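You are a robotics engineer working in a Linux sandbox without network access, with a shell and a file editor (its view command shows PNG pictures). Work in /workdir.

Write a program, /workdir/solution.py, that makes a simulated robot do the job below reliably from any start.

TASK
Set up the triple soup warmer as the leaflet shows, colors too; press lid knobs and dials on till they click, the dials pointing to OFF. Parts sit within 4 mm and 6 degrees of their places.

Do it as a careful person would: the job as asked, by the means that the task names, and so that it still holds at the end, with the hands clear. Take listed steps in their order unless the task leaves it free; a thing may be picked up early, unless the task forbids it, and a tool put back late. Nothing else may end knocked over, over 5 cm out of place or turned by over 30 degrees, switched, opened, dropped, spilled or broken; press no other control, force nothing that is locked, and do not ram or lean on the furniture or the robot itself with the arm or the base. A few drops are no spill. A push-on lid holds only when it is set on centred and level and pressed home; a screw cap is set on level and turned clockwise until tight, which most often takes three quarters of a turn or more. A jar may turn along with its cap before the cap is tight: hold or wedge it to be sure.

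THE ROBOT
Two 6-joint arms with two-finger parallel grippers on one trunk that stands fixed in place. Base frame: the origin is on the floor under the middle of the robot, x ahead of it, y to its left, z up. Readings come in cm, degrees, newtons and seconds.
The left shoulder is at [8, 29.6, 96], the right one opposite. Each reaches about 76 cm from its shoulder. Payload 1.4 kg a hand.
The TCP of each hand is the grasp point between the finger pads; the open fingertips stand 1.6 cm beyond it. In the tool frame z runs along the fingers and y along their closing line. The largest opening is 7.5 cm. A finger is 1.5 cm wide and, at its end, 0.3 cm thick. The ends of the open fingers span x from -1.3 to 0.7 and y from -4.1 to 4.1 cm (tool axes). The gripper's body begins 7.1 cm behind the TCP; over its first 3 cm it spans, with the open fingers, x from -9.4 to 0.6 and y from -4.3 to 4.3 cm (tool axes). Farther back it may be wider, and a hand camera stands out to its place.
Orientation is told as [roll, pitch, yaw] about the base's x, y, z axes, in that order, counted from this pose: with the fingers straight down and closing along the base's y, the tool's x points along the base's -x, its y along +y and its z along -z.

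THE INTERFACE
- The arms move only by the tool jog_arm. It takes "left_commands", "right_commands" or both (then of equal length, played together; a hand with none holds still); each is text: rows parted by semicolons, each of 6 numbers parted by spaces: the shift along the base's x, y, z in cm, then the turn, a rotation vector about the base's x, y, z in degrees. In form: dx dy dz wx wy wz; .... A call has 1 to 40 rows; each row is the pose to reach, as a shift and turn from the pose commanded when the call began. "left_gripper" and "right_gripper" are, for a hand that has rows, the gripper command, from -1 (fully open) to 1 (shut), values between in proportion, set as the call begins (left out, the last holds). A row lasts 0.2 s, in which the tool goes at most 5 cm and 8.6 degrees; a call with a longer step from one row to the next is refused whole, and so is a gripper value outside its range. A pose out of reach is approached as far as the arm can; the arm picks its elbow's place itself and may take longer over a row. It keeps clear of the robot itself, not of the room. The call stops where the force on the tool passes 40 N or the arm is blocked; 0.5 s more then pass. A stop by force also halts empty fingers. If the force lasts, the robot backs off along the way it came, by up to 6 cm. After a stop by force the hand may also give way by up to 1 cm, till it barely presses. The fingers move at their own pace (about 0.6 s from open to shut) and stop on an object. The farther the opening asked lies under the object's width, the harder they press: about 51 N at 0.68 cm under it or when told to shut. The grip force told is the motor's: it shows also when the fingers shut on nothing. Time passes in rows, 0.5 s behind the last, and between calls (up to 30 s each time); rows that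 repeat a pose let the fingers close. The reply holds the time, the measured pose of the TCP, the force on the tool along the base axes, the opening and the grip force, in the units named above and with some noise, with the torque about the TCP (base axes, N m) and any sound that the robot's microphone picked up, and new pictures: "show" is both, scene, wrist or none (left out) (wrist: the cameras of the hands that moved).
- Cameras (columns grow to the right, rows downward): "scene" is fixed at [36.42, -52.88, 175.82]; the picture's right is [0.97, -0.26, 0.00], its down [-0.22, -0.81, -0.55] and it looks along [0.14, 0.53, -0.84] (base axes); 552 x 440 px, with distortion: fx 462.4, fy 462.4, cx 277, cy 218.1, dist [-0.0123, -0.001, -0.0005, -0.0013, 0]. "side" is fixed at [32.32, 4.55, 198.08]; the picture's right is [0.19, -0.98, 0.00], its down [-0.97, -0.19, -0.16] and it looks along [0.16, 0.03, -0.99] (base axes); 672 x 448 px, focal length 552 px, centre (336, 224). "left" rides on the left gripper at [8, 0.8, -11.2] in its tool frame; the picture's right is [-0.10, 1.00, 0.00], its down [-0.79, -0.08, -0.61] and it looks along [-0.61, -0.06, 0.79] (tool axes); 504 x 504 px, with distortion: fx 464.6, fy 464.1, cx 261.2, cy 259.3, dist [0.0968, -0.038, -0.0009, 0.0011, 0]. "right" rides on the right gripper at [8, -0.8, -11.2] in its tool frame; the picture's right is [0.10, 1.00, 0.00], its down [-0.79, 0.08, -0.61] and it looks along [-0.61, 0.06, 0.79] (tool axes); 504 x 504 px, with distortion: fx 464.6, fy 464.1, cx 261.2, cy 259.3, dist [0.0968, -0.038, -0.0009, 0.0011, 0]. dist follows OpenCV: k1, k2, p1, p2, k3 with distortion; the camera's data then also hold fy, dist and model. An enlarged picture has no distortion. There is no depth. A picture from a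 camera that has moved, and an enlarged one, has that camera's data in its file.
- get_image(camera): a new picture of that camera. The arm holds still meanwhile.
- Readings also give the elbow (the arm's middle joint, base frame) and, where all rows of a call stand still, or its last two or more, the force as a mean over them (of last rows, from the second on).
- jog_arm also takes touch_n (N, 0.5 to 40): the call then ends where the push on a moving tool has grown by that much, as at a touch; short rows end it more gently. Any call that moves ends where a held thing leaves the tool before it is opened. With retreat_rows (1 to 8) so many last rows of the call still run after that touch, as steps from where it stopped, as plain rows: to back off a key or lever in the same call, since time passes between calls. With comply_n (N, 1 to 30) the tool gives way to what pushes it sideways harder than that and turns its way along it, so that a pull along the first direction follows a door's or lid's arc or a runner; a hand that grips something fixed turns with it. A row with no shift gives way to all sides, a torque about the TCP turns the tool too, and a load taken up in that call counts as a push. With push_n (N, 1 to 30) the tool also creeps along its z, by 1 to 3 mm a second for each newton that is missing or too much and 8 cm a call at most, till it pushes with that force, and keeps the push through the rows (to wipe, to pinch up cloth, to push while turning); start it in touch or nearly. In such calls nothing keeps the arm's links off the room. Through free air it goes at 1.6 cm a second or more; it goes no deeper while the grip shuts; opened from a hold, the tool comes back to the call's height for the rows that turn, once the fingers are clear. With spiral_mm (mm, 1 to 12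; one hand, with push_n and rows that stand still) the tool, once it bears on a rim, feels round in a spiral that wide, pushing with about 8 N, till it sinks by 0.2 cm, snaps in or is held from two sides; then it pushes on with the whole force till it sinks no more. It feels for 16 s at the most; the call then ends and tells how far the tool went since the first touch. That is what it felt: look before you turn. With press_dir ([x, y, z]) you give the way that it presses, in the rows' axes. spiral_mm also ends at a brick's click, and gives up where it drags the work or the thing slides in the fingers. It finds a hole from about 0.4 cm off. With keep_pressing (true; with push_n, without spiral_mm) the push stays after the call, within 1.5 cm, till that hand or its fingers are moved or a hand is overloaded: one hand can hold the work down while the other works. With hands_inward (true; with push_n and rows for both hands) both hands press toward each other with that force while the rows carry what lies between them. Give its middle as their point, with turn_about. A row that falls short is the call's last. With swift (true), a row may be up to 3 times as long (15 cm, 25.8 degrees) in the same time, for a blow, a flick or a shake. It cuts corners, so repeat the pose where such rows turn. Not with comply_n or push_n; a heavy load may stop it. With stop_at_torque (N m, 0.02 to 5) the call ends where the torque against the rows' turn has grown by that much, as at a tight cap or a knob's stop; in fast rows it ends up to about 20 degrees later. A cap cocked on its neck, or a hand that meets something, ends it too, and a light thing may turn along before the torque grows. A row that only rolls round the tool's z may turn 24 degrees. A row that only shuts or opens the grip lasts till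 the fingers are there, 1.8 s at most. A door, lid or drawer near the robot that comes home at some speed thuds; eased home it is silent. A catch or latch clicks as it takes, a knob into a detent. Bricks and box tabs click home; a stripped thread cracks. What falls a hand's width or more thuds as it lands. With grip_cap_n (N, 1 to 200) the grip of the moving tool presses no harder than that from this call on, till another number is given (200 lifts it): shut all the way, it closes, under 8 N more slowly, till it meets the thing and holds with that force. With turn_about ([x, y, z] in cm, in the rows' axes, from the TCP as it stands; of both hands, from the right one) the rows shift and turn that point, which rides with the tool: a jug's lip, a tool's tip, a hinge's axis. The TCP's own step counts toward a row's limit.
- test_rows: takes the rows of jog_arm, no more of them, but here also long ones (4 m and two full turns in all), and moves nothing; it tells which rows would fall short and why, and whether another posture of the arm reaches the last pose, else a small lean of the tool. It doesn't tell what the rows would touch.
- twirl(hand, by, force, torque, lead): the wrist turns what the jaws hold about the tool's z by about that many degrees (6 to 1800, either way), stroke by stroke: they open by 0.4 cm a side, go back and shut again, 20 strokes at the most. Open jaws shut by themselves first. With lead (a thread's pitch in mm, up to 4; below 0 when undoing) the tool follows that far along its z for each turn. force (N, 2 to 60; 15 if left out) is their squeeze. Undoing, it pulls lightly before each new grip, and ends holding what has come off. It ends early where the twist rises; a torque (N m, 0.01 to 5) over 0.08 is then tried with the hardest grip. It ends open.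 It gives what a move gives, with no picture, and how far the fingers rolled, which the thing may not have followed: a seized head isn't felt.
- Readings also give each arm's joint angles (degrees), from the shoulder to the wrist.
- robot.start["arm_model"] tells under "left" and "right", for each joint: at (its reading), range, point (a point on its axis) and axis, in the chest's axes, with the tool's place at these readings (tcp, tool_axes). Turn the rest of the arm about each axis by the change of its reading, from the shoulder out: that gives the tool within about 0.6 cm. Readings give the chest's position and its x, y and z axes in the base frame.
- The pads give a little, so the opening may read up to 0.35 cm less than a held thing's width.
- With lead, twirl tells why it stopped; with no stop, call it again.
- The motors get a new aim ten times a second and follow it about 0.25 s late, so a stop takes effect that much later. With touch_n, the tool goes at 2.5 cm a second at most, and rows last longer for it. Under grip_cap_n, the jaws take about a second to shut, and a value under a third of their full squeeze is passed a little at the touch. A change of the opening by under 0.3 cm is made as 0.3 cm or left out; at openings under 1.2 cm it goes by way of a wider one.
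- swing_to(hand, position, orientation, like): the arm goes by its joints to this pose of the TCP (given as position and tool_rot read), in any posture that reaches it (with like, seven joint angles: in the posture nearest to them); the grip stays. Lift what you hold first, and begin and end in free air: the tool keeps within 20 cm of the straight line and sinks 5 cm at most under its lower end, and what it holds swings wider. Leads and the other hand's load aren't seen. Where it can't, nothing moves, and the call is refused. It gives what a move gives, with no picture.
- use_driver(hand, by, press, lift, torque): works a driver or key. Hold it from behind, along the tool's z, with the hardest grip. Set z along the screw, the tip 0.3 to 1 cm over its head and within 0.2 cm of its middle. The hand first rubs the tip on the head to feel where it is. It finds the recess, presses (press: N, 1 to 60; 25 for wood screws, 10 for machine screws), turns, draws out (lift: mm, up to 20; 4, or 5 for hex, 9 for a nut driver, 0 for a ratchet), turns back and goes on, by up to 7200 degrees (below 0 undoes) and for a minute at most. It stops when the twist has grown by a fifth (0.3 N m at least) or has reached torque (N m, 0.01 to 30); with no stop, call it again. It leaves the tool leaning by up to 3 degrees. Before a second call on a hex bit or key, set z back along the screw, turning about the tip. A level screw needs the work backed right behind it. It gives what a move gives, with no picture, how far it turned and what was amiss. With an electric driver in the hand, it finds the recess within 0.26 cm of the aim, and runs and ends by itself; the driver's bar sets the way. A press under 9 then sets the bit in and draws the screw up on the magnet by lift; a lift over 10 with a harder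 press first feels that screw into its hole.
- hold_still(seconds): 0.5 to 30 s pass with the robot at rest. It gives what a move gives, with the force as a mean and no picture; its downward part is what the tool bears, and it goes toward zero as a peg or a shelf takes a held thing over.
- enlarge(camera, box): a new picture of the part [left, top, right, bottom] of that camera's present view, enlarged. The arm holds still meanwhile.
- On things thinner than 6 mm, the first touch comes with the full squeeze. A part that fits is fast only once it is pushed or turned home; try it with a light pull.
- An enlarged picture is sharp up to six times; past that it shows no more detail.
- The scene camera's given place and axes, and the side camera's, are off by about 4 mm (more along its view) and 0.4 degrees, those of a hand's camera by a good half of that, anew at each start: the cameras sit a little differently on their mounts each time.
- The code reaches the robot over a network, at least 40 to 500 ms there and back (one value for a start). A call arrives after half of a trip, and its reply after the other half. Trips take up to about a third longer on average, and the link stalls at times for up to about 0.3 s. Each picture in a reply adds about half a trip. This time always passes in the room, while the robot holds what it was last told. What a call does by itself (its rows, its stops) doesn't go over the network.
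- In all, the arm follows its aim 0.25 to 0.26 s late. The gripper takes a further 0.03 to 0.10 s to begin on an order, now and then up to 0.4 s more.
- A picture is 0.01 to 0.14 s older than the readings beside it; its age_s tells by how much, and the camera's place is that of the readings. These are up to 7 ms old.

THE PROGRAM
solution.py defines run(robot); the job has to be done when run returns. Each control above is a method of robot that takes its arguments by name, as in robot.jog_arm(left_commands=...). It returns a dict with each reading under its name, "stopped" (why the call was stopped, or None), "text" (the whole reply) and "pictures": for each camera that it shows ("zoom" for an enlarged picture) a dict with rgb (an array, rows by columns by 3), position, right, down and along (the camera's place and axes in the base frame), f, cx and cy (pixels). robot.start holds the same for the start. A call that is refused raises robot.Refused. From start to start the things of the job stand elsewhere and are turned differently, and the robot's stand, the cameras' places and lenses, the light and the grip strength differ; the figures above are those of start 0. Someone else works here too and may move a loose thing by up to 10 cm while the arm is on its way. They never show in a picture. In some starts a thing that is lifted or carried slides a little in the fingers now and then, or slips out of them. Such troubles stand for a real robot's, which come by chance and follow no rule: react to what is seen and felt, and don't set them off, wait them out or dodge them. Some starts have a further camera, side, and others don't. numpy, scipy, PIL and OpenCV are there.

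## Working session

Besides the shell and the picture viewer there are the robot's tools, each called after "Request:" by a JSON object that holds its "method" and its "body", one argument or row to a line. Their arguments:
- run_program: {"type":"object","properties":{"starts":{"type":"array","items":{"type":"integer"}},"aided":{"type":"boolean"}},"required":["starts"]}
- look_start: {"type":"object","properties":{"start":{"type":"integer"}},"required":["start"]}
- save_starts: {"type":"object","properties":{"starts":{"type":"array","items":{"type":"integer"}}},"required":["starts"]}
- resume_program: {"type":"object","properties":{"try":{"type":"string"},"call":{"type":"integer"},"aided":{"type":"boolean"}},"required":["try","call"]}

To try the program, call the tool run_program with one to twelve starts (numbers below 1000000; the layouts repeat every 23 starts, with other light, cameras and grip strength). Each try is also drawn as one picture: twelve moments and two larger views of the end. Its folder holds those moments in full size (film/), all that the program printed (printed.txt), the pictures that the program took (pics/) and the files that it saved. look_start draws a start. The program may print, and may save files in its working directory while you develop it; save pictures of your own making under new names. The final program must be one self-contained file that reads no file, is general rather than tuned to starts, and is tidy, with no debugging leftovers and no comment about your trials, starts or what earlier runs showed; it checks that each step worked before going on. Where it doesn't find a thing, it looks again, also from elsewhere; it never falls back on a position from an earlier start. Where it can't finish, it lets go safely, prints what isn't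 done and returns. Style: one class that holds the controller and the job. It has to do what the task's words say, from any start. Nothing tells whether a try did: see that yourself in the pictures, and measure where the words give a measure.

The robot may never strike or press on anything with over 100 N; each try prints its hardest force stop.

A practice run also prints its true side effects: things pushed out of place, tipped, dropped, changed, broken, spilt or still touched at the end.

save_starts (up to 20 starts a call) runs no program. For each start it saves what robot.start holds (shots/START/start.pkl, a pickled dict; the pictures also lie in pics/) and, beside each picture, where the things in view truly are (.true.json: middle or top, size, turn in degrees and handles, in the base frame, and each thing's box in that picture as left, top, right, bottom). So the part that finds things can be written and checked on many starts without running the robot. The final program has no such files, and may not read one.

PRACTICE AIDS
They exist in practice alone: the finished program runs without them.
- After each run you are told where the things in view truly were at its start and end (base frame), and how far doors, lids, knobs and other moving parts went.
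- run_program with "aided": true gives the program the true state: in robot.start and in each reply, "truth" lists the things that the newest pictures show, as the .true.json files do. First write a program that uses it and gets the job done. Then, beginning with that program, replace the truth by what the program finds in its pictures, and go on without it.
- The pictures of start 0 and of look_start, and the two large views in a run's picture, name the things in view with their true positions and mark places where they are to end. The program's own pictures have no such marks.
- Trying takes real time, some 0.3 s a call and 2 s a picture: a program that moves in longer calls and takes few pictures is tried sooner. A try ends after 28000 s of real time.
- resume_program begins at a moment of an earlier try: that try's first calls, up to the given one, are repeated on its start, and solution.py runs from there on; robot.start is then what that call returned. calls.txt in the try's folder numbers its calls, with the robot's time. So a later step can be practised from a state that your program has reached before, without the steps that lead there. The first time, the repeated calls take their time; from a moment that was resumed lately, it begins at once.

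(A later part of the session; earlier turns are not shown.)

```bash
cd /workdir; cat src/a_geometry.py src/b_kit.py
```

```text
"""Set up the triple soup warmer with two soft arms.

Every thing, camera and hand is a frame in one Kalman filter. Pictures correct the
frames by matching edge models, so the hands' pose errors are learnt on the way.
Each part is then looked at, gripped, measured in the hand, aligned over its seat,
set down or pressed home, and checked. Units are cm, degrees and newtons.
"""
from contextlib import suppress
from functools import cache
from types import SimpleNamespace as Record

import cv2
import numpy as np
from scipy.optimize import linear_sum_assignment
from scipy.spatial import ConvexHull
from scipy.spatial.transform import Rotation

# ---------------------------------------------------------------- rigid motions

DOWN = np.diag([-1.0, 1.0, -1.0])
UP = np.array([0.0, 0.0, 1.0])


def turn(vector):
    return Rotation.from_rotvec(vector, degrees=True).as_matrix()


def turn_vector(matrix):
    return Rotation.from_matrix(matrix).as_rotvec(degrees=True)


def rigid(rotation=np.eye(3), position=(0, 0, 0)):
    pose = np.eye(4)
    pose[:3, :3], pose[:3, 3] = rotation, position
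    return pose


def at(x=0.0, y=0.0, z=0.0, yaw=0.0):
    return rigid(turn([0, 0, yaw]), (x, y, z))


def inverse(pose):
    return rigid(pose[:3, :3].T, -pose[:3, :3].T @ pose[:3, 3])


def carry(pose, points):
    return np.asarray(points, float) @ pose[:3, :3].T + pose[:3, 3]


def carry_each(poses, points):
    return points @ poses[:, :3, :3].transpose(0, 2, 1) + poses[:, None, :3, 3]


def screw(twist, pivot=np.zeros(3)):
    """The motion that turns about the pivot by twist[3:] and shifts it by twist[:3]."""
    rotation = turn(twist[3:])
    return rigid(rotation, pivot + twist[:3] - rotation @ pivot)


def between(start, end):
    """The twist about the start's origin that leads from one pose to the other."""
    return np.r_[end[:3, 3] - start[:3, 3], turn_vector(end[:3, :3] @ start[:3, :3].T)]


def lever(arm):
    """Maps a twist about some point to the same twist about that point plus arm."""
    matrix = np.eye(6)
    matrix[:3, 3:] = np.radians(np.cross(np.eye(3), arm)).T
    return matrix


def in_world(pose):
    """Maps a twist in a frame's own axes to one in world axes about the world's origin."""
    return lever(-pose[:3, 3]) @ np.kron(np.eye(2), pose[:3, :3])


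def heading(pose):
    return np.degrees(np.arctan2(pose[1, 0] - pose[0, 1], pose[0, 0] + pose[1, 1]))


def lean(pose):
    return np.degrees(np.arccos(np.clip(pose[2, 2], -1, 1)))


def levelled(pose):
    return at(*pose[:3, 3], heading(pose))


def steadied(pose):
    return levelled(pose) if lean(pose) < 4 else pose


def wrap(angle, period=360):
    return (angle + period / 2) % period - period / 2


def unit(vectors):
    return vectors / (np.linalg.norm(vectors, axis=-1, keepdims=True) + 1e-12)


def pointing(azimuth, tilt):
    """Tool axes with level jaws and the fingers tilted from straight down toward azimuth."""
    return turn([0, 0, azimuth]) @ turn([0, -tilt, 0]) @ DOWN


# ---------------------------------------------------------------- edge and solid models

SAMPLE_STEP = 0.08


def edge(centres, tangents, radius=0.0, slope=0.0):
    """Edge samples: sharp ones, or with a radius the two outlines of a round surface."""
    count = len(centres)
    rank = (np.arange(count) * 0.618034 + 0.3) % 1
    sides = (1, -1) if np.any(radius) else (1,)
    return np.vstack([np.c_[centres, unit(np.broadcast_to(tangents, (count, 3))),
                            np.broadcast_to(radius, count), np.full(count, slope),
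                            np.full(count, side), rank] for side in sides])


def spread_along(length):
    count = max(2, int(length / SAMPLE_STEP))
    return (np.arange(count) + 1.0) / (count + 1)


def line(*corners, radius=0.0):
    corners = np.array(corners, float)
    return np.vstack([edge(a + np.outer(spread_along(np.linalg.norm(b - a)), b - a), b - a, radius)
                      for a, b in zip(corners, corners[1:])])


def ring(radius, z, x=0.0, y=0.0):
    angle = 2 * np.pi * spread_along(2 * np.pi * radius)
    cos, sin = np.cos(angle), np.sin(angle)
    return edge(np.c_[x + radius * cos, y + radius * sin, z + 0 * cos], np.c_[-sin, cos, 0 * cos])


def flank(low, high, x=0.0, y=0.0):
    """The outlines of an upright cone between two (radius, z) rings."""
    (r0, z0), (r1, z1) = low, high
    length = np.hypot(r1 - r0, z1 - z0)
    share, slope = spread_along(length), (r0 - r1) / length
    radius = (r0 + share * (r1 - r0)) * length / (z1 - z0)
    z = z0 + share * (z1 - z0) - slope * radius
    return edge(np.c_[x + 0 * z, y + 0 * z, z], UP, radius, slope)


def rim(half_x, half_y, z, x=0.0, y=0.0):
    signs = ((-1, -1), (1, -1), (1, 1), (-1, 1), (-1, -1))
    return line(*[(x + i * half_x, y + j * half_y, z) for i, j in signs])


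def posts(half_x, half_y, z0, z1, x=0.0, y=0.0):
    return np.vstack([line((x + i * half_x, y + j * half_y, z0), (x + i * half_x, y + j * half_y, z1))
                      for i in (-1, 1) for j in (-1, 1)])


def block(half_x, half_y, z0, z1, x=0.0, y=0.0):
    return np.array([(x + i * half_x, y + j * half_y, z) for i in (-1, 1) for j in (-1, 1) for z in (z0, z1)])


def drum(*profile, x=0.0, y=0.0, sides=16):
    angle = np.arange(sides) * 2 * np.pi / sides
    return np.vstack([np.c_[x + r * np.cos(angle), y + r * np.sin(angle), z + 0 * angle] for r, z in profile])


def beam(start, end, radius):
    corners = np.vstack([np.eye(3), -np.eye(3), unit(block(1, 1, -1, 1))]) * radius
    return np.vstack([start + corners, end + corners])


def solid(corners):
    """A convex solid as its planes, with a ball round it."""
    planes = np.unique(ConvexHull(corners).equations.round(5), axis=0)
    centre = corners.mean(0)
    return Record(planes=planes, centre=centre, size=np.linalg.norm(corners - centre, axis=1).max())


def skin(corners, step):
    """Points on the surface of a convex solid, about one step apart."""
    points = []
    for triangle in corners[ConvexHull(corners).simplices]:
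        n = int(np.linalg.norm(triangle - np.roll(triangle, 1, 0), axis=1).max() / step) + 1
        points += [np.dot((i, j, n - i - j), triangle) / n for i in range(n + 1) for j in range(n + 1 - i)]
    points = np.vstack([corners, points])
    return points[np.unique(np.round(points / step), axis=0, return_index=True)[1]]


def shape(edges, bodies, open_bodies=(), step=1.0):
    """A thing's edges, the solids that hide what lies behind it, and those and the points that can collide."""
    solids = [solid(body) for body in bodies]
    return Record(edges=np.vstack(edges), solids=solids, bulk=solids + [solid(body) for body in open_bodies],
                  cloud=np.vstack([skin(body, step) for body in [*bodies, *open_bodies]]))


def placed(solids, pose):
    back = inverse(pose)
    return [Record(planes=s.planes @ back, centre=carry(pose, s.centre), size=s.size) for s in solids]


def gaps(solids, poses, cloud, enough=3.0):
    """The least distance of a cloud of points from each solid (rows) at each of its poses (columns)."""
    points = carry_each(poses, cloud).reshape(-1, 3)
    squares, least = (points ** 2).sum(1), np.full((len(solids), len(poses)), enough)
    for row, s in zip(least, solids):
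        near = np.flatnonzero(squares - 2 * points @ s.centre < (s.size + enough) ** 2 - s.centre @ s.centre)
        np.minimum.at(row, near // len(cloud), (points[near] @ s.planes[:, :3].T + s.planes[:, 3]).max(1))
    return least


def hidden(solids, points, eye):
    """Which points lie behind a solid as seen from the eye."""
    rays = eye - points
    directions = unit(rays)
    covered = np.zeros(len(points), bool)
    for s in solids:
        offset = s.centre - eye
        near = np.flatnonzero(~covered & (offset @ offset - (directions @ offset) ** 2 < s.size ** 2))
        if len(near):
            height = points[near] @ s.planes[:, :3].T + s.planes[:, 3] + 0.03
            rate = rays[near] @ s.planes[:, :3].T
            cross = -height / np.where(np.abs(rate) < 1e-9, 1e-9, rate)
            enter = np.where(rate <= -1e-9, cross, 0).max(1)
            leave = np.where(rate > -1e-9, cross, 1).min(1)
            covered[near] = np.maximum(enter, 0) < np.minimum(leave, 1)
    return covered


def heights(solids, points, floor):
    """The highest surface of the solids, or the floor, at each (x, y)."""
    highest = np.full(len(points), floor)
    for s in solids:
        rise = np.where(np.abs(s.planes[:, 2]) < 1e-6, 1e-6, s.planes[:, 2])
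        z = -(points @ s.planes[:, :2].T + s.planes[:, 3]) / rise
        top = z[:, rise > 0].min(1)
        highest = np.where(top > z[:, rise < 0].max(1), np.maximum(highest, top), highest)
    return highest


def outline(edges, eye):
    """Where edge samples appear from the eye: points, their outward normals, and which exist."""
    centre, axis, radius, slope, side = edges[:, :3], edges[:, 3:6], edges[:, 6], edges[:, 7], edges[:, 8]
    distance = np.linalg.norm(eye - centre, axis=1)
    sight = (eye - centre) / distance[:, None]
    across = unit(np.cross(axis, sight))
    toward = np.cross(across, axis)
    facing = (toward * sight).sum(1)
    a = (radius / distance - slope * (axis * sight).sum(1)) / np.maximum(facing, 1e-6)
    b = 1 - slope ** 2 - a ** 2
    normal = slope[:, None] * axis + a[:, None] * toward + (side * np.sqrt(np.abs(b)))[:, None] * across
    return centre + radius[:, None] * normal, normal, np.where(b > 0.05, facing, 0)


# ---------------------------------------------------------------- the kit, as measured

TABLE, TRAY, LEDGE, DECK = 74.0, 0.8, 3.6, 7.2
BAYS = (13.5, 0.0, -13.5)
SLOT, PIN, SOCKET, CUP_RING = (-9.5, 3.2), (-9.4, -3.4), (7.17, 0.0), (9.03, -6.77)


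def warmer_shape():
    edges = [rim(6.5, 21.5, DECK), posts(6.5, 21.5, LEDGE, DECK),
             line((-6.6, -21.45, 3.57), (-12.2, -21.45, 3.57), (-12.2, 21.45, 3.57), (-6.6, 21.45, 3.57)),
             ring(2.55, 5.32, *CUP_RING), ring(2.28, 5.32, *CUP_RING), ring(2.55, 2.03, *CUP_RING),
             flank((2.55, 2.03), (2.55, 5.32), *CUP_RING)]
    bodies = [block(6.5, 21.5, 0, DECK), block(2.9, 21.5, 0, LEDGE, -9.4),
              drum((2.55, 2.03), (2.55, 5.32), x=CUP_RING[0], y=CUP_RING[1])]
    for y in BAYS:
        slot, pin, socket = ((px, py + y) for px, py in (SLOT, PIN, SOCKET))
        edges += [ring(5.215, DECK, 0, y), flank((0.29, LEDGE), (0.29, 4.68), *pin),
                  rim(0.68, 2.67, 4.72, *slot), rim(0.455, 2.46, 4.72, *slot), posts(0.68, 2.67, LEDGE, 4.72, *slot),
                  rim(0.64, 1.555, 7.17, *socket), posts(0.64, 1.555, 4.5, 7.17, *socket)]
        bodies += [block(0.68, 2.67, LEDGE, 4.72, *slot), block(0.2, 0.2, LEDGE, 4.8, *pin),
                   block(0.64, 1.555, 4.5, 7.17, *socket)]
    return shape(edges, bodies, step=6)


def tray_shape(half_x, half_y, holders=()):
    edges, bodies = [rim(half_x - 0.06, half_y - 0.06, TRAY - 0.06)], [block(half_x, half_y, 0, TRAY)]
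    for y, hx, hy, top in holders:
        edges += [rim(hx, hy, top, 0, y), posts(hx, hy, TRAY, top, 0, y)]
        bodies.append(block(hx, hy, TRAY, top, 0, y))
    return shape(edges, bodies, step=6)


def dial_shape():
    return shape([ring(1.365, 1.8), ring(1.495, 0), flank((1.495, 0.05), (1.495, 1.6))],
                 [drum((1.495, 0), (1.495, 1.6), (1.365, 1.8))])


def knob_shape():
    return shape([ring(1.405, 2.14), ring(0.88, 0), flank((0.86, 0), (0.98, 0.61)),
                  flank((0.98, 0.61), (1.36, 1.29)), flank((1.36, 1.29), (1.405, 2.14))],
                 [drum((0.86, 0), (0.98, 0.61)), drum((0.98, 0.61), (1.36, 1.29), (1.405, 2.14), (0.6, 2.36))])


def marker_shape():
    return shape([rim(0.285, 2.285, 3.79), rim(0.285, 2.285, 0.01), posts(0.285, 2.285, 0, 3.8)],
                 [block(0.28, 2.29, 0, 3.8)])


def rest_shape():
    half = [(2.0, 3.6), (2.0, 6.9), (1.907, 7.3), (1.57, 7.76), (1.01, 7.93)]
    loop = half + [(-y, z) for y, z in half[::-1]]
    edges = [line(*[(x, y, z) for y, z in loop], radius=0.152) for x in (-0.657, 0.657)]
    edges += [rim(0.856, 2.36, 3.53), rim(0.856, 2.36, 2.29), posts(0.856, 2.36, 2.4, 3.4),
              rim(0.278, 1.185, 0), posts(0.278, 1.185, 0, 2.2)]
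    return shape(edges, [block(0.856, 2.36, 2.29, 3.53), block(0.278, 1.185, 0, 2.29)],
                 [np.array([(x, 1.08 * y, z + 0.15) for y, z in loop for x in (-0.83, 0.83)])])


def cup_shape():
    return shape([ring(2.02, 7.95), ring(1.895, 7.98), ring(2.02, 0), flank((2.035, 0), (2.035, 8))],
                 [drum((2.03, 0), (2.03, 7.95))])


def crock_shape():
    return shape([ring(5.615, 7.16), ring(4.68, 7.16), ring(5.645, 6.3), ring(4.7, 0.33),
                  flank((4.68, 0.5), (5.05, 6.3))],
                 [drum((4.63, 0), (5.0, 6.33), sides=24), drum((5.64, 6.33), (5.62, 7.17), sides=24)])


def lid_shape():
    return shape([ring(5.2, 0.975), ring(5.2, 0.73), ring(4.09, 1.08), ring(0.895, 2.83), ring(0.895, 1.85),
                  flank((0.895, 1.85), (0.895, 2.83)), flank((0.38, 2.83), (0.38, 3.85))],
                 [drum((5.2, 0.73), (5.2, 0.975), sides=24), drum((0.895, 1.85), (0.895, 2.83)),
                  block(0.25, 0.25, 2.83, 4)], [drum((4.4, 0), (4.1, 1.1), (1, 1.8))])


def finger_shape(side):
    """One finger, with its pad in the plane y = 0 and its back toward side."""
    back = [(x, side * y, z) for x, y, z in ((0.65, 0.32, 1.35), (0.73, 0.5, 0), (0.79, 0.61, -1),
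                                             (0.84, 0.86, -2), (0.93, 1.41, -3.5))]
    front = [(x, side * 0.06, z) for x, z in ((-0.72, 1.35), (-1.91, 0), (-3.14, -2), (-4.1, -3.5))]
    sections = [[(near, 0, z), (near, side * thick, z), (far, 0, z), (far, side * thin, z)]
                for z, near, far, thick, thin in ((1.6, 0.65, -0.45, 0.28, 0.25), (0, 0.7, -1.88, 0.48, 0.35),
                                                  (-1.5, 0.8, -2.8, 0.7, 0.45), (-5.6, 1, -5.4, 2.4, 1))]
    return shape([line(*back), line(*front)],
                 [np.vstack(sections[:3]), np.vstack(sections[2:]), block(5, 1.4, -7.1, -5.6, -4.4, side * 1.4)])


def camera_bodies(mount):
    return [carry(mount, block(1, 1, -1, 1)), beam(np.array([-2, 0, -12.3]), mount[:3, 3], 0.5)]


HAND_BODIES = [block(5, 4.3, -10.1, -6.2, -4.4), drum((3, -20), (3, -10), x=-4.4, sides=8)]
HAND_SOLIDS = [solid(body) for body in HAND_BODIES]
FINGERS = finger_shape(1), finger_shape(-1)
SHAPES = dict(warmer=warmer_shape(), tray=tray_shape(14, 13.5),
              rack=tray_shape(3.5, 21, [(y, 0.52, 2.69, 1.95) for y in (-3.5, -10.5, -17.5)]
                              + [(y, 0.66, 1.52, 2.95) for y in (3.5, 10.5, 17.5)]),
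              dial=dial_shape(), knob=knob_shape(), marker=marker_shape(), rest=rest_shape(),
              cup=cup_shape(), crock=crock_shape(), lid=lid_shape())

# The boards of the kit: their shape, the side of the warmer to search first, and the parts that they bring.
BOARDS = {
    "warmer": ("warmer", None, []),
    "crock tray": ("tray", (-6, 40), [("crock", 7.2, -6.8), ("crock", -7.2, 6.8), ("crock", 7.2, 6.8),
                                      ("cup", -7.2, -6.8)]),
    "lid tray": ("tray", (-6, -38), [("lid", -7.2, -6.8), ("lid", 7.2, 6.8), ("lid", 7.2, -6.8)]
                 + [(kind, x, 11 - 4.8 * i) for kind, x in (("dial", -10.5), ("knob", -4.5)) for i in range(3)]),
    "rack": ("rack", (-18, 0), [("rest", 0, y) for y in (17.5, 10.5, 3.5)]
             + [("marker", 0, y) for y in (-3.5, -10.5, -17.5)]),
}

# The leaflet's steps in their order, each with its seats from left to right, and the colours in that order.
LEAFLET = {
    "dial": [(PIN[0], PIN[1] + y, LEDGE) for y in BAYS],
    "marker": [(SLOT[0], SLOT[1] + y, LEDGE) for y in BAYS],
    "rest": [(SOCKET[0], y, 5.0) for y in BAYS],
    "cup": [(*CUP_RING, 2.5)],
    "crock": [(0, y, 1.6) for y in BAYS],
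    "lid": [(0, 0, 6.44)] * 3,
    "knob": [(0, 0, 2.83)] * 3,
}
STACKED_ON = {"lid": "crock", "knob": "lid"}
SIDES, COLOURS, TINTS = ("left", "middle", "right"), ("cream", "red", "green"), (0.05, 0.42, -0.11)
MOST_TRIES, MOST_MOVES = 6, 70


def leaflet_seats():
    seats = []
    for kind, spots in LEAFLET.items():
        lower = [seat for seat in seats if seat.kind == STACKED_ON.get(kind)] or [None] * 3
        seats += [Record(name=f"{side} {kind}" if len(spots) > 1 else kind, kind=kind, pose=at(*spot), bay=bay,
                         colour=colour, below=below, part=None)
                  for spot, side, colour, bay, below in zip(spots, SIDES, COLOURS, BAYS, lower)]
    return seats


HOLLOWS = dict(warmer=[((0, y, 1.6), 5.2) for y in BAYS], crock=[((0, 0, 0.5), 4.68)])

# Where to read the colours, and the patch of a dial's face that holds its pointer.
COLOURED = dict(crock=drum((5.15, 7.2), (5.68, 6.75)),
                marker=np.array([(x, y, z) for x, z in ((-0.3, 3.4), (0, 3.82), (0.3, 3.4))
                                 for y in np.linspace(-1.9, 1.9, 12)]))
DIAL_FACE = 1.82
STRIPE = np.array([[(x, y, DIAL_FACE) for y in np.linspace(-0.35, 0.35, 29)] for x in np.linspace(-1.15, -0.2, 12)])
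SPOKES = np.array([carry(at(yaw=yaw), STRIPE[:6].mean(1)) for yaw in range(0, 360, 2)])

# The offsets at which a seat may lie from where it is believed to be, and which of them a try at each would catch.
MISSES = np.mgrid[-0.6:0.61:0.05, -0.6:0.61:0.05].reshape(2, -1).T
CATCHES = np.linalg.norm(MISSES[:, None] - MISSES, axis=2) < 0.17


def handling(width, opening, tips, entry, play=0.1, drops=(0.1,), grips=((0, 0, 0),), weight=0.1, symmetry=0,
             flat=False, press=False, falls=(90, 180), shy=0.0):
    """How a kind of part is handled.

    width, opening: between the pads, holding and coming down; tips: height of the fingertips on the part;
    grips: the pads' places ahead of and beside its axis, and their skew; entry, play: the depth of its seat and how
    well it must be lined up; drops: heights to let go at; symmetry: the turn after which it looks the same (0 if
    round); flat: it is gripped square and can't stand alone; falls: how far it is tipped when it has fallen;
    shy: how far the pads then stay back from its axis, to keep the fingertips off the ground.
    """
    return Record(**locals())


HANDLING = dict(
    dial=handling(3.0, 4.6, 0.4, 1.25, symmetry=360, press=True),
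    marker=handling(4.6, 6.2, 1.9, 1.15, symmetry=360, flat=True, falls=(90,), shy=0.8),
    rest=handling(4.35, 6.0, 5.5, 2.17, 0.1, (0.1, 0.6, 1.1, 1.5), ((0.35, 0, 0), (-0.25, 0, 18.2), (-0.25, 0, -18.2)),
                  symmetry=180, flat=True, falls=(90,), shy=0.45),
    cup=handling(4.07, 5.3, 6.7, 2.8, 0.13, (0.2, 0.7, 1.2, 1.7), ((-0.15, 0, 0),), weight=0.85),
    crock=handling(1.15, 2.6, 5.9, 5.6, 0.2, (0.15,), ((0, -5.15, 0), (0, 5.15, 0)), weight=3.3, falls=(81, 180)),
    lid=handling(1.8, 3.8, 1.95, 0.75, 0.14, weight=1.2, falls=(148,)),
    knob=handling(2.8, 4.4, 0.7, 1.2, press=True, falls=(80, 180), shy=0.3),
)

# Space to keep out of, and where the hands wait and look from, as position, then azimuth and tilt.
ROOM = [solid(block(45, 70, 50, TABLE, 81.5, 18)), solid(block(60, 10, 50, 150, 50, -62))]
LEAFLET_SPACE = solid(np.array([(x, y, z) for x, z in ((13, 0), (25, 35), (45, 35), (45, 0)) for y in (-30, 30)]))
WITHIN_BOTH_REACHES = np.array([30, 10])
PARKS = dict(left=((34, 42, 104), (-30, 38)), right=((31, -29, 104), (48, 45)))
OUTLOOKS = [("left", (44, 18, 98), (-10, 5)), ("right", (44, -16, 95), (15, 5)), ("left", (46, 50, 99), (25, 10)),
            ("left", (40, 28, 100), (0, 5)), ("left", (40, 6, 100), (-25, 5)), ("right", (42, -4, 98), (45, 15))]
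```

```bash
cd /workdir; cat src/c_helpers.py
```

```text
# ---------------------------------------------------------------- the arms

SHOULDER, LINKS, ELBOW_KINK = np.array([2.0, 96.0]), np.array([26.4, 25.23, 7.4]), 13.76
WRIST = np.array([-4.4, 0.0, -16.63])
JOINT_RANGE = np.array([[-120, -30, 32, -86, 30, -116], [120, 116, 166, 86, 150, 116]])
FRICTION = np.array([0.22, 0.95, 0.48, 0.45, 0.5, 0.42])
STIFFNESS = np.array([80.0, 80.0, 80.0, 10.0, 10.0, 10.0])
PAD, FINGERTIP = np.array([-0.15, 0.0, 0.75]), np.array([0.65, 0.0, 1.6])
BACKLASH = np.array([0.1, 0.03, 0.0, 0.0, 0.12, 0.05])
MOST_LEAD = 4.8  # a call that ends with the tool farther than this from its aim may count as blocked
SWAY, SWAY_RANGE = np.array([0.13, 0.13, 0.13, 0.3, 0.4, 0.25]), 40.0


def joint_points(side, q):
    """Shoulder, elbow and the two wrist points of the left (+1) or right (-1) arm."""
    angles = np.radians(np.cumsum(q[1:4]) - [0, ELBOW_KINK, 0])
    plane = SHOULDER + np.cumsum(np.r_[[[0, 0]], LINKS[:, None] * np.c_[np.sin(angles), np.cos(angles)]], axis=0)
    yaw = np.radians(-side * q[0])
    return np.c_[6 + plane[:, 0] * np.cos(yaw), 30 * side + plane[:, 0] * np.sin(yaw), plane[:, 1]]


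def forward(side, q):
    wrist = Rotation.from_euler("YXZ", [q[1:4].sum() - 180, side * (q[4] - 90), side * q[5]], degrees=True)
    rotation = turn([0, 0, -side * q[0]]) @ wrist.as_matrix() @ DOWN
    return rigid(rotation, joint_points(side, q)[3] - rotation @ WRIST)


def joints_for(side, pose, least_elbow=ELBOW_KINK):
    """Joint angles for one or many tool poses; out of reach, the arm points that way with its least bend."""
    x, y, z = (pose[..., :3, :3] @ WRIST + pose[..., :3, 3] - (6, 30 * side, 0)).T
    yaw = np.degrees(np.arctan2(y, x))
    hand = turn(np.multiply.outer(-yaw, UP)) @ pose[..., :3, :3] @ DOWN
    pitch, sway, roll = Rotation.from_matrix(hand).as_euler("YXZ", degrees=True).T
    out = np.hypot(x, y) - SHOULDER[0] + LINKS[2] * np.sin(np.radians(pitch))
    up = z - SHOULDER[1] + LINKS[2] * np.cos(np.radians(pitch))
    upper, lower = LINKS[:2]
    bend = np.arccos(np.clip((out ** 2 + up ** 2 - upper ** 2 - lower ** 2) / (2 * upper * lower), -1, 1))
    bend = np.maximum(bend, np.radians(least_elbow - ELBOW_KINK))
    shoulder = np.degrees(np.arctan2(out, up) - np.arctan2(lower * np.sin(bend), upper + lower * np.cos(bend)))
    elbow = np.degrees(bend) + ELBOW_KINK
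    return np.stack([-side * yaw, shoulder, elbow, pitch + 180 - shoulder - elbow, 90 + side * sway, side * roll], -1)


def joint_room(q):
    """How many degrees the joints keep from their limits."""
    return np.minimum(q - JOINT_RANGE[0], JOINT_RANGE[1] - q).min(-1)


def joint_twists(side, q):
    """Columns: the tool's twist for one degree of each joint."""
    pose = forward(side, q)
    return np.array([between(pose, forward(side, q + step)) * 100 for step in np.eye(6) / 100]).T


def lead_for(side, q, force):
    """How far the joints' aims must lie beyond their angles for the tool to push with this force."""
    return np.degrees(np.degrees(joint_twists(side, q)[:3]).T @ force / 100 / STIFFNESS)


@cache
def grasps_for(kind, tipped):
    """Tool poses in a part's frame, by grip, tilt and azimuth, and how awkward each is."""
    rule, tilts = HANDLING[kind], np.arange(-138.0, 140, 4) if tipped else np.arange(2.0, 75, 2)
    azimuths = (0, 180) if rule.flat else range(0, 360, 8)
    poses = np.zeros((len(rule.grips), len(tilts), len(azimuths), 4, 4))
    for i, (ahead, beside, skew) in enumerate(rule.grips):
        spins = np.array([at(yaw=azimuth + skew) for azimuth in azimuths])
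        for j, tilt in enumerate(tilts):
            axes, height = pointing(0, tilt), rule.tips + pointing(0, np.clip(tilt, 0, 74))[2] @ (PAD - FINGERTIP)
            pad = ahead - tipped * rule.shy * np.clip(tilt / 40, -1, 1), beside, height
            poses[i, j] = spins @ rigid(axes, pad - axes @ PAD)
    return poses, np.minimum(np.abs(tilts[:, None] - 20) / 30, 2) ** 2 + np.abs(rule.grips)[:, 2, None, None] / 25


def stances(kind, tips, step):
    """A part's poses on level ground with its middle over the origin, tipped by these angles in all directions."""
    for tip in tips:
        count = 360 / step * (1 if HANDLING[kind].flat else np.sin(np.radians(tip)))
        for yaw in np.linspace(0, 360, max(1, round(count)), endpoint=False):
            axes = turn([0, 0, yaw]) @ turn([0, tip, 0])
            points = SHAPES[kind].cloud @ axes.T
            yield rigid(axes, -np.r_[points.mean(0)[:2], points[:, 2].min()])


def straight_line(start, end):
    twist = between(start, end)
    count = int(max(np.linalg.norm(twist[:3]), np.linalg.norm(twist[3:]) / 3)) + 1
    return np.array([screw(twist * (i + 1) / count, start[:3, 3]) @ start for i in range(count)])


# ---------------------------------------------------------------- pictures

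DIRECTIONS, FAINT, CELL = 12, 0.25, 0.35
FIT_SLACK, GROUP_SLACK, SEARCH_SLACK = np.repeat([(0.02, 0.06), (0.2, 0.5), (0.35, 6)], 3, axis=1)


def camera_pose(picture):
    axes = np.array([picture["right"], picture["down"], picture["along"]], float).T
    return rigid(Rotation.from_matrix(axes).as_matrix(), picture["position"])


def lens_of(picture):
    return Record(focal=np.array([picture["f"], picture.get("fy", picture["f"])]),
                  centre=np.array([picture["cx"], picture["cy"]]) - 0.5,
                  dist=picture.get("dist", np.zeros(5)), size=np.array(picture["rgb"].shape[1::-1]))


def project(lens, points):
    """Pixels of points given in the camera's frame."""
    depth = np.maximum(points[..., 2], 0.5)
    x, y = points[..., 0] / depth, points[..., 1] / depth
    k1, k2, p1, p2, k3 = lens.dist
    r = np.minimum(x * x + y * y, 1.2)
    gain = 1 + r * (k1 + r * (k2 + r * k3))
    return np.stack([x * gain + 2 * p1 * x * y + p2 * (r + 2 * x * x),
                     y * gain + p1 * (r + 2 * y * y) + 2 * p2 * x * y], -1) * lens.focal + lens.centre


def framed(lens, points, margin=4):
    pixels = project(lens, points)
    return (points[:, 2] > 2) & (pixels > margin).all(1) & (pixels < lens.size - margin).all(1)


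def sample(image, pixels):
    pixels = pixels.astype(np.float32)
    return cv2.remap(image, pixels[..., 0], pixels[..., 1], cv2.INTER_LINEAR, borderMode=cv2.BORDER_REPLICATE)


def centroid(profiles, places):
    """Where the peak of each profile lies."""
    weights = np.maximum(profiles - 0.4 * profiles.max(-1, keepdims=True), 0)
    return weights @ places / weights.sum(-1)


def digest(picture):
    """A picture with its gradients, ready for matching."""
    image = cv2.GaussianBlur(picture["rgb"].astype(np.float32), (0, 0), 0.8)
    return Record(lens=lens_of(picture), image=image, maps={},
                  dx=cv2.Sobel(image, cv2.CV_32F, 1, 0) / 8, dy=cv2.Sobel(image, cv2.CV_32F, 0, 1) / 8,
                  gain=(cv2.GaussianBlur(image, (0, 0), 1.2) + 8) ** -0.5)


def edge_maps(view, blur):
    """For each direction, how much nearer than usual each pixel lies to such an edge."""
    if not view.maps:
        dx, dy = (cv2.GaussianBlur(d, (0, 0), 0.7) * view.gain for d in (view.dx, view.dy))
        xx, xy, yy = (dx * dx).sum(2), (dx * dy).sum(2), (dy * dy).sum(2)
        angle, strength = np.arctan2(2 * xy, xx - yy) / 2, np.sqrt(np.hypot(2 * xy, xx - yy))
        parts = [(200 * strength * f(angle)).astype(np.int16) for f in (np.cos, np.sin)]
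        ridges = (cv2.Canny(*parts, 200 * FAINT, 300 * FAINT, L2gradient=True) > 0) * strength / (strength + 3 * FAINT)
        view.maps[0] = [ridges * (np.abs(wrap(np.degrees(angle) - 180 * k / DIRECTIONS, 180)) < 17)
                        for k in range(DIRECTIONS)]
    if blur not in view.maps:
        disc = cv2.getStructuringElement(cv2.MORPH_ELLIPSE, (2 * blur + 1,) * 2)
        near = [cv2.GaussianBlur(cv2.dilate(m, disc), (0, 0), 0.7 * blur) for m in view.maps[0]]
        view.maps[blur] = np.pad([m - 0.7 * cv2.blur(m, (12 * blur + 9,) * 2) for m in near], ((0, 0), (1, 1), (1, 1)))
    return view.maps[blur]


def without_edges(view, pixels):
    """A copy of a view in which the edges at these pixels don't count."""
    edge_maps(view, 1)
    mask = np.ones(view.image.shape[:2], np.uint8)
    mask[tuple(np.rint(pixels[:, ::-1]).astype(int).T)] = 0
    mask = cv2.erode(mask, np.ones((5, 5)))
    return Record(lens=view.lens, maps={0: [ridges * mask for ridges in view.maps[0]]})


def edge_score(view, poses, points, tangents, blur):
    """How well the edge samples fit the picture at each of many poses in the camera's frame."""
    maps, scores = edge_maps(view, blur), []
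    ends = np.vstack([points, points + 0.05 * tangents]).astype(np.float32)
    for batch in np.array_split(poses.astype(np.float32), len(poses) // 1000 + 1):
        pixels, ahead = np.split(project(view.lens, carry_each(batch, ends)), 2, 1)
        along = ahead - pixels
        direction = np.rint(np.arctan2(along[..., 0], -along[..., 1]) * DIRECTIONS / np.pi).astype(int) % DIRECTIONS
        cell = np.clip(np.rint(pixels) + 1, 0, view.lens.size + 1).astype(int)
        scores.append(maps[direction, cell[..., 1], cell[..., 0]].mean(1))
    return np.concatenate(scores)


def edge_motion(lens, points, tangents, pivot):
    """Pixels and normals of edge samples, and their motion along the normals for a twist about the pivot."""
    pixels = project(lens, points)
    along = unit(project(lens, points + 0.01 * tangents) - pixels)
    normals = np.c_[-along[:, 1], along[:, 0]]
    shifts = np.stack([((project(lens, points + step) - pixels) * normals).sum(1) * 100 for step in np.eye(3) / 100], 1)
    return pixels, normals, np.c_[shifts, np.radians(np.cross(points - pivot, shifts))]


def edges_across(view, pixels, normals, reach):
    """Offsets and weights of the picture's edges along each normal."""
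    steps = np.arange(-reach - 1, reach + 1.01)
    along = normals[:, ::-1] * (1, -1)
    grid = pixels[:, None] + steps[:, None] * normals[:, None]
    dx, dy = (sum(sample(d, grid + k * along[:, None]) for k in (-1.5, 0, 1.5)) / 3 for d in (view.dx, view.dy))
    nx, ny = normals[:, 0, None, None], normals[:, 1, None, None]
    across, gain = dx * nx + dy * ny, sample(view.gain, grid)
    strength = np.linalg.norm(across * gain, axis=2) - 1.2 * np.linalg.norm((dx * ny - dy * nx) * gain, axis=2)
    slope = np.linalg.norm(across, axis=2)
    a, b, c = slope[:, :-2], slope[:, 1:-1], slope[:, 2:]
    strength = np.maximum(strength[:, 1:-1] - 0.6 * FAINT, 0) * ((b > a) & (b >= c))
    offsets = steps[1:-1] + np.clip(0.5 * (a - c) / np.minimum(a - 2 * b + c, -1e-6), -1, 1)
    return offsets, strength / (strength + 2 * FAINT)


def likely_twists(view, points, tangents, pivot, cov, random):
    """The few best twists of an edge model within its uncertainty, by a coarse-to-fine search."""
    few = slice(None, None, len(points) // 130 + 1)
    points, tangents = points[few], tangents[few]
    root = np.linalg.cholesky(cov)
    motion = edge_motion(view.lens, points, tangents, pivot)[2] @ root
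    power, modes = np.linalg.eigh(motion.T @ motion / len(points))
    root, reach = root @ modes, np.sqrt(np.abs(power)) + 1e-6
    if reach.max() < 1:
        return [np.zeros(6)]
    cells = {blur: np.prod(np.maximum(1, 3 * reach / blur)) for blur in (1, 2, 4)}
    blur = min([b for b in cells if cells[b] < 1500], default=4)
    draws = random.normal(size=(int(np.clip(2 * cells[blur], 300, 40000)), 6)) * 1.4 * (reach > blur / 3)
    for blur in [b for b in (4, 2, 1) if b <= blur] + [1]:
        twists = draws @ root.T
        poses = np.zeros((len(draws), 3, 4))
        poses[:, :, :3], poses[:, :, 3] = turn(twists[:, 3:]), pivot + twists[:, :3]
        score = edge_score(view, poses, points - pivot, tangents, blur) - (draws ** 2).sum(1) / 200
        best = []
        for i in np.argsort(-score)[:400]:
            if len(best) < 24 and (np.linalg.norm((draws[best] - draws[i]) * reach, axis=1) > 1.3 * blur).all():
                best.append(i)
        leaders = [twists[i] for i in best[:4] if score[i] > score[best[0]] - 0.05]
        kept = draws[best + best[:4] * 3]
        draws = np.vstack([kept] + [kept + random.normal(size=kept.shape) * np.minimum(0.7, 0.6 * blur / reach)
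                                    for _ in range(20)])
    return leaders


def settle(view, points, tangents, pivot, cov, twist):
    """Fits an edge model to the nearest edges: its twist, the information gained and the share that fits."""
    prior = np.linalg.inv(cov)
    for widths in ((1.8, 1.5, 1.2), (1.2, 1.0, 0.8), (0.8, 0.8)):
        pose = screw(twist, pivot)
        moved = carry(pose, points)
        pixels, normals, motion = edge_motion(view.lens, moved, tangents @ pose[:3, :3].T, pivot + twist[:3])
        offsets, weights = edges_across(view, pixels, normals, 5)
        scatter = 0.5 ** 2 + (0.025 * view.lens.focal[0] / moved[:, 2]) ** 2
        step = np.zeros(6)
        for width in widths:
            misses = offsets - (motion @ step)[:, None]
            belief = weights * np.exp(-misses ** 2 / (2 * width ** 2 * np.maximum(1, scatter[:, None])))
            belief /= 0.15 + belief.sum(1, keepdims=True)
            share = 1 / (scatter * (4 + belief.sum() / 25))
            information = motion.T @ (motion * (belief.sum(1) * share)[:, None])
            step = np.linalg.solve(information + prior, motion.T @ ((belief * offsets).sum(1) * share) - prior @ twist)
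        twist = twist + step
    found, tolerance = np.minimum(3 * weights, 1), np.maximum(1, np.sqrt(scatter))[:, None]
    hits = (found * (np.abs(misses) < tolerance)).max(1).mean()
    chance = min(0.5, (found * (np.abs(misses) > 2) * tolerance / 3.5).sum(1).mean())
    return Record(twist=twist, information=information, count=len(points), quality=(hits - chance) / (1 - chance),
                  score=belief.sum(1).mean() - twist @ prior @ twist / 150)
```

```bash
cd /workdir; cat src/d_estimate.py
```

```text
# ---------------------------------------------------------------- the controller and the job

class SoupWarmerJob:
    def __init__(self, robot):
        self.robot = robot
        self.random = np.random.default_rng(0)
        self.frames, self.things, self.cov = [], [], np.zeros((0, 0))
        self.boards, self.seats, self.known_costs = {}, leaflet_seats(), {}
        pictures = robot.start["pictures"]
        self.fixed = [self.add_camera(name, None, camera_pose(pictures[name]), pictures[name], 0.5, 0.4)
                      for name in ("scene", "side") if name in pictures]
        self.arms = [self.add_arm("left", 1), self.add_arm("right", -1)]

    # ------------------------------------------------------------ frames and their filter

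    def add_frame(self, name, parent, pose, sigma, **more):
        size = len(self.cov)
        self.cov = np.pad(self.cov, (0, 6))
        frame = Record(name=name, parent=parent, pose=pose, slots=slice(size, size + 6),
                       basis=np.eye(6), learnt=np.zeros(6), **more)
        self.frames.append(frame)
        self.loosen(frame, sigma)
        return frame

    def add_camera(self, name, parent, pose, picture, shift, swing):
        return self.add_frame(name, parent, pose, [shift] * 3 + [swing] * 3, lens=lens_of(picture))

    def add_arm(self, name, side):
        start, arm = self.robot.start, Record(name=name, side=side, slack=np.zeros(6), load=None, finger_fits=0)
        arm.base = self.add_frame(name + " base", None, at(8, 30 * side, 96), [0.4] * 3 + [0.2, 0.5, 0.2])
        arm.flange = self.add_frame(name + " joints", arm.base, np.eye(4), [0.5, 1.0, 1.0, 2.0, 1.5, 3.5])
        arm.bend = self.add_frame(name + " bend", arm.flange, np.eye(4), [0.25] * 3 + [0.5] * 3)
        arm.hand = self.add_frame(name + " hand", arm.bend, np.eye(4), SWAY)
        arm.fingers = [self.add_frame("finger", arm.hand, np.eye(4), np.zeros(6), kind="finger", shape=shape_)
                       for shape_ in FINGERS]
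        self.take_reading(arm, start)
        arm.aim, arm.sag = arm.q, np.zeros(6)
        arm.mount = inverse(arm.read) @ camera_pose(start["pictures"][name])
        arm.camera = self.add_camera(name, arm.hand, arm.mount, start["pictures"][name], 0.2, 0.25)
        arm.body = shape([np.zeros((0, 10))], camera_bodies(arm.mount), step=0.9)
        arm.cloud = np.vstack([arm.body.cloud] + [skin(body, 2.2) for body in HAND_BODIES])
        return arm

    def partner(self, arm):
        return next(other for other in self.arms if other is not arm)

    def holder(self, thing):
        return next((arm for arm in self.arms if arm.load is thing), None)

    def take_reading(self, arm, reply):
        angles = reply[arm.name + "_tool_rot"]
        self.set_read(arm, rigid(Rotation.from_euler("xyz", angles, degrees=True).as_matrix() @ DOWN,
                                 reply[arm.name + "_position"]))
        arm.gap, arm.force = reply[arm.name + "_finger_gap"], np.array(reply[arm.name + "_wrist_force"])
        for finger, side in zip(arm.fingers, (1, -1)):
            finger.pose = at(y=side * arm.gap / 2)

    def set_read(self, arm, pose):
        """Takes in where the motors say the tool is; what was learnt about its sway fades with the way gone."""
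        q = joints_for(arm.side, pose)
        way = q - getattr(arm, "q", q)
        arm.q, arm.read, arm.slack = q, pose, np.clip(arm.slack - way, -BACKLASH, BACKLASH)
        true = q + arm.slack + arm.flange.learnt
        arm.flange.pose = at(-8, -30 * arm.side, -96) @ forward(arm.side, true)
        arm.flange.basis = np.kron(np.eye(2), arm.flange.pose[:3, :3].T) @ joint_twists(arm.side, true)
        kept = np.exp(-np.linalg.norm(way) / SWAY_RANGE)
        arm.hand.pose = screw(kept * between(np.eye(4), arm.hand.pose))
        self.remap(arm.hand, kept * np.eye(6))
        self.loosen(arm.hand, SWAY * np.sqrt(1 - kept ** 2))

    def world(self, frame):
        return np.eye(4) if frame is None else self.world(frame.parent) @ frame.pose

    def relative(self, frame, origin):
        return inverse(self.world(origin)) @ self.world(frame)

    def drift(self, frame):
        """Maps the filter's errors to a frame's twist, in world axes about the world's origin."""
        if frame is None:
            return np.zeros((6, len(self.cov)))
        matrix = self.drift(frame.parent)
        matrix[:, frame.slots] += in_world(self.world(frame)) @ frame.basis
        return matrix

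    def drift_from(self, frame, origin):
        """The same for its twist against another frame, in its own axes."""
        return np.linalg.solve(in_world(self.world(frame)), self.drift(frame) - self.drift(origin))

    def doubt(self, frame, origin):
        matrix = self.drift_from(frame, origin)
        return np.sqrt(np.abs(np.diag(matrix @ self.cov @ matrix.T)))

    def loosen(self, frame, sigma):
        self.cov[frame.slots, frame.slots] += np.diag(np.square(sigma)) if np.ndim(sigma) == 1 else sigma

    def remap(self, frame, matrix):
        self.cov[frame.slots] = matrix @ self.cov[frame.slots]
        self.cov[:, frame.slots] = self.cov[:, frame.slots] @ matrix.T

    def reset(self, frame, parent, pose, sigma):
        frame.parent, frame.pose = parent, pose
        self.remap(frame, np.zeros((6, 6)))
        self.loosen(frame, sigma)

    def hang(self, frame, parent):
        """Lets a frame ride on another one from now on."""
        change = np.eye(len(self.cov))
        change[frame.slots] = self.drift_from(frame, parent)
        self.cov = change @ self.cov @ change.T
        frame.pose, frame.parent = self.relative(frame, parent), parent

    def correct(self, matrix, cov, information, twist):
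        """The filter's update, from a fitted twist whose prior covariance was cov."""
        cross = self.cov @ matrix.T
        change = cross @ np.linalg.solve(cov, twist)
        self.cov -= cross @ information @ np.linalg.solve(np.eye(len(cov)) + cov @ information, cross.T)
        self.cov = (self.cov + self.cov.T) / 2
        for frame in self.frames:
            step = screw(frame.basis @ change[frame.slots])
            frame.pose, frame.learnt = frame.pose @ step, frame.learnt + change[frame.slots]
            if hasattr(frame, "kind") and np.trace(step) < 3.999:
                self.remap(frame, np.kron(np.eye(2), step[:3, :3].T))

    def observe(self, matrix, values, sigma):
        """The filter's update from measured values of some of its errors."""
        cov = matrix @ self.cov @ matrix.T + 1e-8 * np.eye(len(matrix))
        noise = np.diag(np.square(sigma))
        self.correct(matrix, cov, np.linalg.inv(noise), cov @ np.linalg.solve(cov + noise, values))

    def rest_on(self, part, pose):
        """Tells the filter that a part stands level at the height of this pose on its parent."""
        error = between(np.eye(4), inverse(part.pose) @ at(*part.pose[:2, 3], pose[2, 3], heading(part.pose)))
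        self.observe(self.drift_from(part, part.parent)[2:5], error[2:5], [0.04, 0.4, 0.4])

    # ------------------------------------------------------------ seeing

    def arm_solids(self, arm, links=True):
        pose = self.world(arm.hand)
        solids = placed(HAND_SOLIDS, pose)
        for finger in arm.fingers:
            solids += placed(finger.shape.solids, pose @ finger.pose)
        if links:
            points = joint_points(arm.side, arm.q)
            solids += [solid(beam(a, b, 4.2)) for a, b in zip(points, points[1:])] + placed(arm.body.solids, pose)
        return solids

    def present(self, *but):
        return [thing for thing in self.things if not thing.lost and all(thing is not other for other in but)]

    def solids_of(self, things):
        return [s for thing in things for s in placed(thing.shape.solids, self.world(thing))]

    def bulk_of(self, things):
        return [s for thing in things for s in placed(thing.shape.bulk, self.world(thing))]

    def blockers(self, camera):
        solids = [s for arm in self.arms for s in self.arm_solids(arm, camera is not arm.camera)]
        return solids + self.solids_of(self.present())

    def visible_edges(self, view, thing, spacing=3.5):
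        """Points and tangents of the edges that a thing should show, in the camera's frame."""
        eye, pose, edges = self.world(view.camera), self.world(thing), thing.shape.edges
        points, normals, facing = outline(edges, carry(inverse(pose), eye[:3, 3]))
        seen = inverse(eye) @ pose
        local = carry(seen, points)
        density = facing * SAMPLE_STEP * view.lens.focal[0] / np.maximum(local[:, 2], 2) / spacing
        keep = np.flatnonzero((edges[:, 9] < density) & framed(view.lens, local))
        keep = keep[~hidden(view.blockers, carry(pose, points[keep]), eye[:3, 3])]
        keep = keep[::len(keep) // 500 + 1]
        tangents = unit(edges[keep, 3:6] - edges[keep, 7:8] * normals[keep])
        return local[keep], tangents @ seen[:3, :3].T

    def fit(self, view, things, slack=FIT_SLACK, jump=None, needed=0.4):
        """Fits things to a picture as one rigid group; with jump, the first may have moved by that covariance."""
        shown = [self.visible_edges(view, thing) for thing in things]
        points, tangents = (np.vstack(part) for part in zip(*shown))
        if len(points) < 20:
            return None
        pivot = points.mean(0)
        to_pivot = np.linalg.inv(in_world(self.world(view.camera) @ at(*pivot)))
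        drift = sum(len(s[0]) * self.drift(thing) for s, thing in zip(shown, things) if len(s[0])) / len(points)
        matrix = to_pivot @ (drift - self.drift(view.camera))
        cov = matrix @ self.cov @ matrix.T + np.diag(np.square(slack))
        if jump is not None:
            cov += matrix[:, things[0].slots] @ jump @ matrix[:, things[0].slots].T
        points, tangents = points[::len(points) // 600 + 1], tangents[::len(points) // 600 + 1]
        fit = max((settle(view, points, tangents, pivot, cov, twist)
                   for twist in likely_twists(view, points, tangents, pivot, cov, self.random)), key=lambda f: f.score)
        fit.matrix, fit.cov, fit.good = matrix, cov, fit.quality > needed + 3 / fit.count
        return fit

    def accept(self, fit):
        if fit and fit.good:
            self.correct(fit.matrix, fit.cov, fit.information, fit.twist)
        return fit

    def track(self, view, thing, jump):
        """Fits one thing where it should be, or where it has slipped or been pushed to if that fits clearly better."""
        fit, holder = self.fit(view, [thing]), self.holder(thing)
        if fit and fit.quality < 0.9 and (view.camera is holder.camera if holder else not thing.snapped):
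            moved = self.fit(view, [thing], jump=jump)
            if moved and moved.good and moved.score > fit.score + 0.07:
                self.loosen(thing, jump)
                self.accept(moved)
                view.blockers = self.blockers(view.camera)
                return self.accept(self.fit(view, [thing], GROUP_SLACK))
        return self.accept(fit)

    def jump_of(self, thing):
        """The covariance of a sudden move: a slide between the pads, or a push over the table."""
        if self.holder(thing):
            pad = lever(thing.pose[:3, 3] - PAD)
            root = np.kron(np.eye(2), thing.pose[:3, :3].T) @ pad @ np.diag([0.35, 0.06, 0.35, 1.5, 6, 1.5])
        else:
            sigma = [0.5, 0.5, 0.05, 0.5, 0.5, 4] if thing.kind in HANDLING else [0.3, 0.3, 0.01, 0.02, 0.02, 0.7]
            root = np.kron(np.eye(2), self.world(thing)[:3, :3].T) @ np.diag(sigma)
        return root @ root.T

    def take_view(self, camera, around=None, size=11):
        """A new picture; a fixed camera's is enlarged around a point."""
        if around is None:
            picture = self.robot.get_image(camera=camera.name)["pictures"][camera.name]
        else:
            point, lens = carry(inverse(self.world(camera)), around), camera.lens
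            half = lens.size * np.clip(size * lens.focal[0] / point[2] / lens.size[1], 1 / 12, 0.5)
            centre = np.clip(project(lens, point), half, lens.size - half)
            box = [int(v) for v in np.r_[centre - half, centre + half]]
            picture = self.robot.enlarge(camera=camera.name, box=box)["pictures"]["zoom"]
        for arm in self.arms:
            if camera is arm.camera:
                self.set_read(arm, camera_pose(picture) @ inverse(arm.mount))
        view = digest(picture)
        view.camera, view.blockers = camera, self.blockers(camera)
        return view

    def study(self, view, focus=()):
        """Corrects the filter from a picture. Returns whether each thing in focus fits, None if it isn't in view."""
        for arm in self.arms:
            if view.camera is arm.camera and arm.finger_fits < 4 and arm.gap > 4 and arm.load is None:
                fit = self.accept(self.fit(view, arm.fingers, [0.08] * 3 + [0.1] * 3, needed=0.5))
                arm.finger_fits += bool(fit and fit.good)
                view.blockers = self.blockers(view.camera)
        counts = [(len(self.visible_edges(view, t)[0]), t) for t in self.present() if not self.holder(t)]
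        still = [t for count, t in sorted(counts, key=lambda pair: -pair[0]) if count >= 20]
        if still and self.doubt(view.camera, still[0])[3:].max() > 0.3:
            self.accept(self.fit(view, still, GROUP_SLACK, needed=0.25))
            view.blockers = self.blockers(view.camera)
        others = [t for t in still if not any(t is f for f in focus)]
        for thing in others[:6] + [t for t in others[6:] if t.sightings < 2]:
            self.note(view, thing, self.accept(self.fit(view, [thing])))
        return [self.note(view, thing, self.track(view, thing, self.jump_of(thing))) for thing in focus]

    def note(self, view, thing, fit):
        """Counts a sighting and reads the thing's colour or pointer."""
        if fit and fit.good:
            thing.sightings += 1
            if thing.kind in COLOURED:
                colours = self.colours_at(view, thing, COLOURED[thing.kind])
                if np.isfinite(colours[:, 0]).sum() > 8:
                    red, green = np.nanmedian(colours, axis=0)[:2]
                    thing.tints.append((red - green) / (red + green + 10))
            if thing.kind == "dial":
                self.read_pointer(view, thing)
        return fit and fit.good

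    def colours_at(self, view, thing, points):
        eye, points = self.world(view.camera), carry(self.world(thing), points)
        local = carry(inverse(eye), points)
        colours = sample(view.image, project(view.lens, local)[None])[0]
        colours[hidden(view.blockers, points, eye[:3, 3]) | ~framed(view.lens, local)] = np.nan
        return colours

    def redness_at(self, view, dial, points):
        colours = self.colours_at(view, dial, points.reshape(-1, 3)).reshape(points.shape)
        return (colours[..., 0] - colours[..., 1]) / (colours[..., 0] + colours[..., 1] + 20)

    def read_pointer(self, view, dial):
        """Measures a dial's turn from the red stripe on its -x: roughly by where it lies, finely by how it runs."""
        eye = self.relative(view.camera, dial)[:3, 3] - DIAL_FACE * UP
        scale = view.lens.focal[0] * eye[2] / (eye @ eye)
        redness = self.redness_at(view, dial, SPOKES).mean(1)
        if scale < 5 or np.isfinite(redness).mean() < 0.5:
            return
        near = np.nanargmax(redness) + np.arange(-10, 11)
        around = redness[near % len(SPOKES)] - np.nanmedian(redness)
        if not np.isfinite(around).all() or around.max() < 0.06:
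            return
        angle, sigma = wrap(centroid(around, near) * 360 / len(SPOKES)), 2 + 20 / scale
        rows = self.redness_at(view, dial, carry(at(yaw=angle), STRIPE))
        rows -= np.percentile(rows, 20)
        if rows.max(1).min() > max(0.06, 0.6 * rows.max()):
            slope = np.polyfit(STRIPE[:, 0, 0], centroid(rows, STRIPE[0, :, 1]), 1)[0]
            angle, sigma = angle + np.degrees(slope), 0.3 + 8 / scale
        self.loosen(dial, [0, 0, 0, 0, 0, max(0, abs(angle) - 2 * sigma)])
        self.observe(self.drift_from(dial, view.camera)[5:], [angle], [sigma])
        dial.pointer_seen = True

    def look(self, arm, focus, far=0, enough=None):
        """Looks with a hand's camera, then with up to so many others, until enough() or they lose sight of the focus.

        Returns for each picture whether the last thing in focus was where it is now believed to be.
        """
        results = [self.study(self.take_view(arm.camera), focus)[-1]] if arm else []
        others = self.fixed + [other.camera for other in self.arms if other is not arm] if far else []
        sights = [len(self.visible_edges(Record(camera=c, lens=c.lens, blockers=self.blockers(c)), focus[-1], 0.5)[0])
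                  for c in others]
        for i in np.argsort(sights)[::-1][:far]:
            if sights[i] > 25 and not (enough and any(results) and enough()):
                around = carry(self.world(focus[-1]), 2 * UP)
                results.append(self.study(self.take_view(others[i], around), focus)[-1])
        return results

    def measure(self, arm, part, against, accuracy):
        """Looks until a part's place against another frame is known that well. Returns whether it was seen."""
        focus = [against, part] if hasattr(against, "kind") else [part]
        return any(self.look(arm, focus, 3, lambda: self.doubt(part, against)[:2].max() < accuracy))
```

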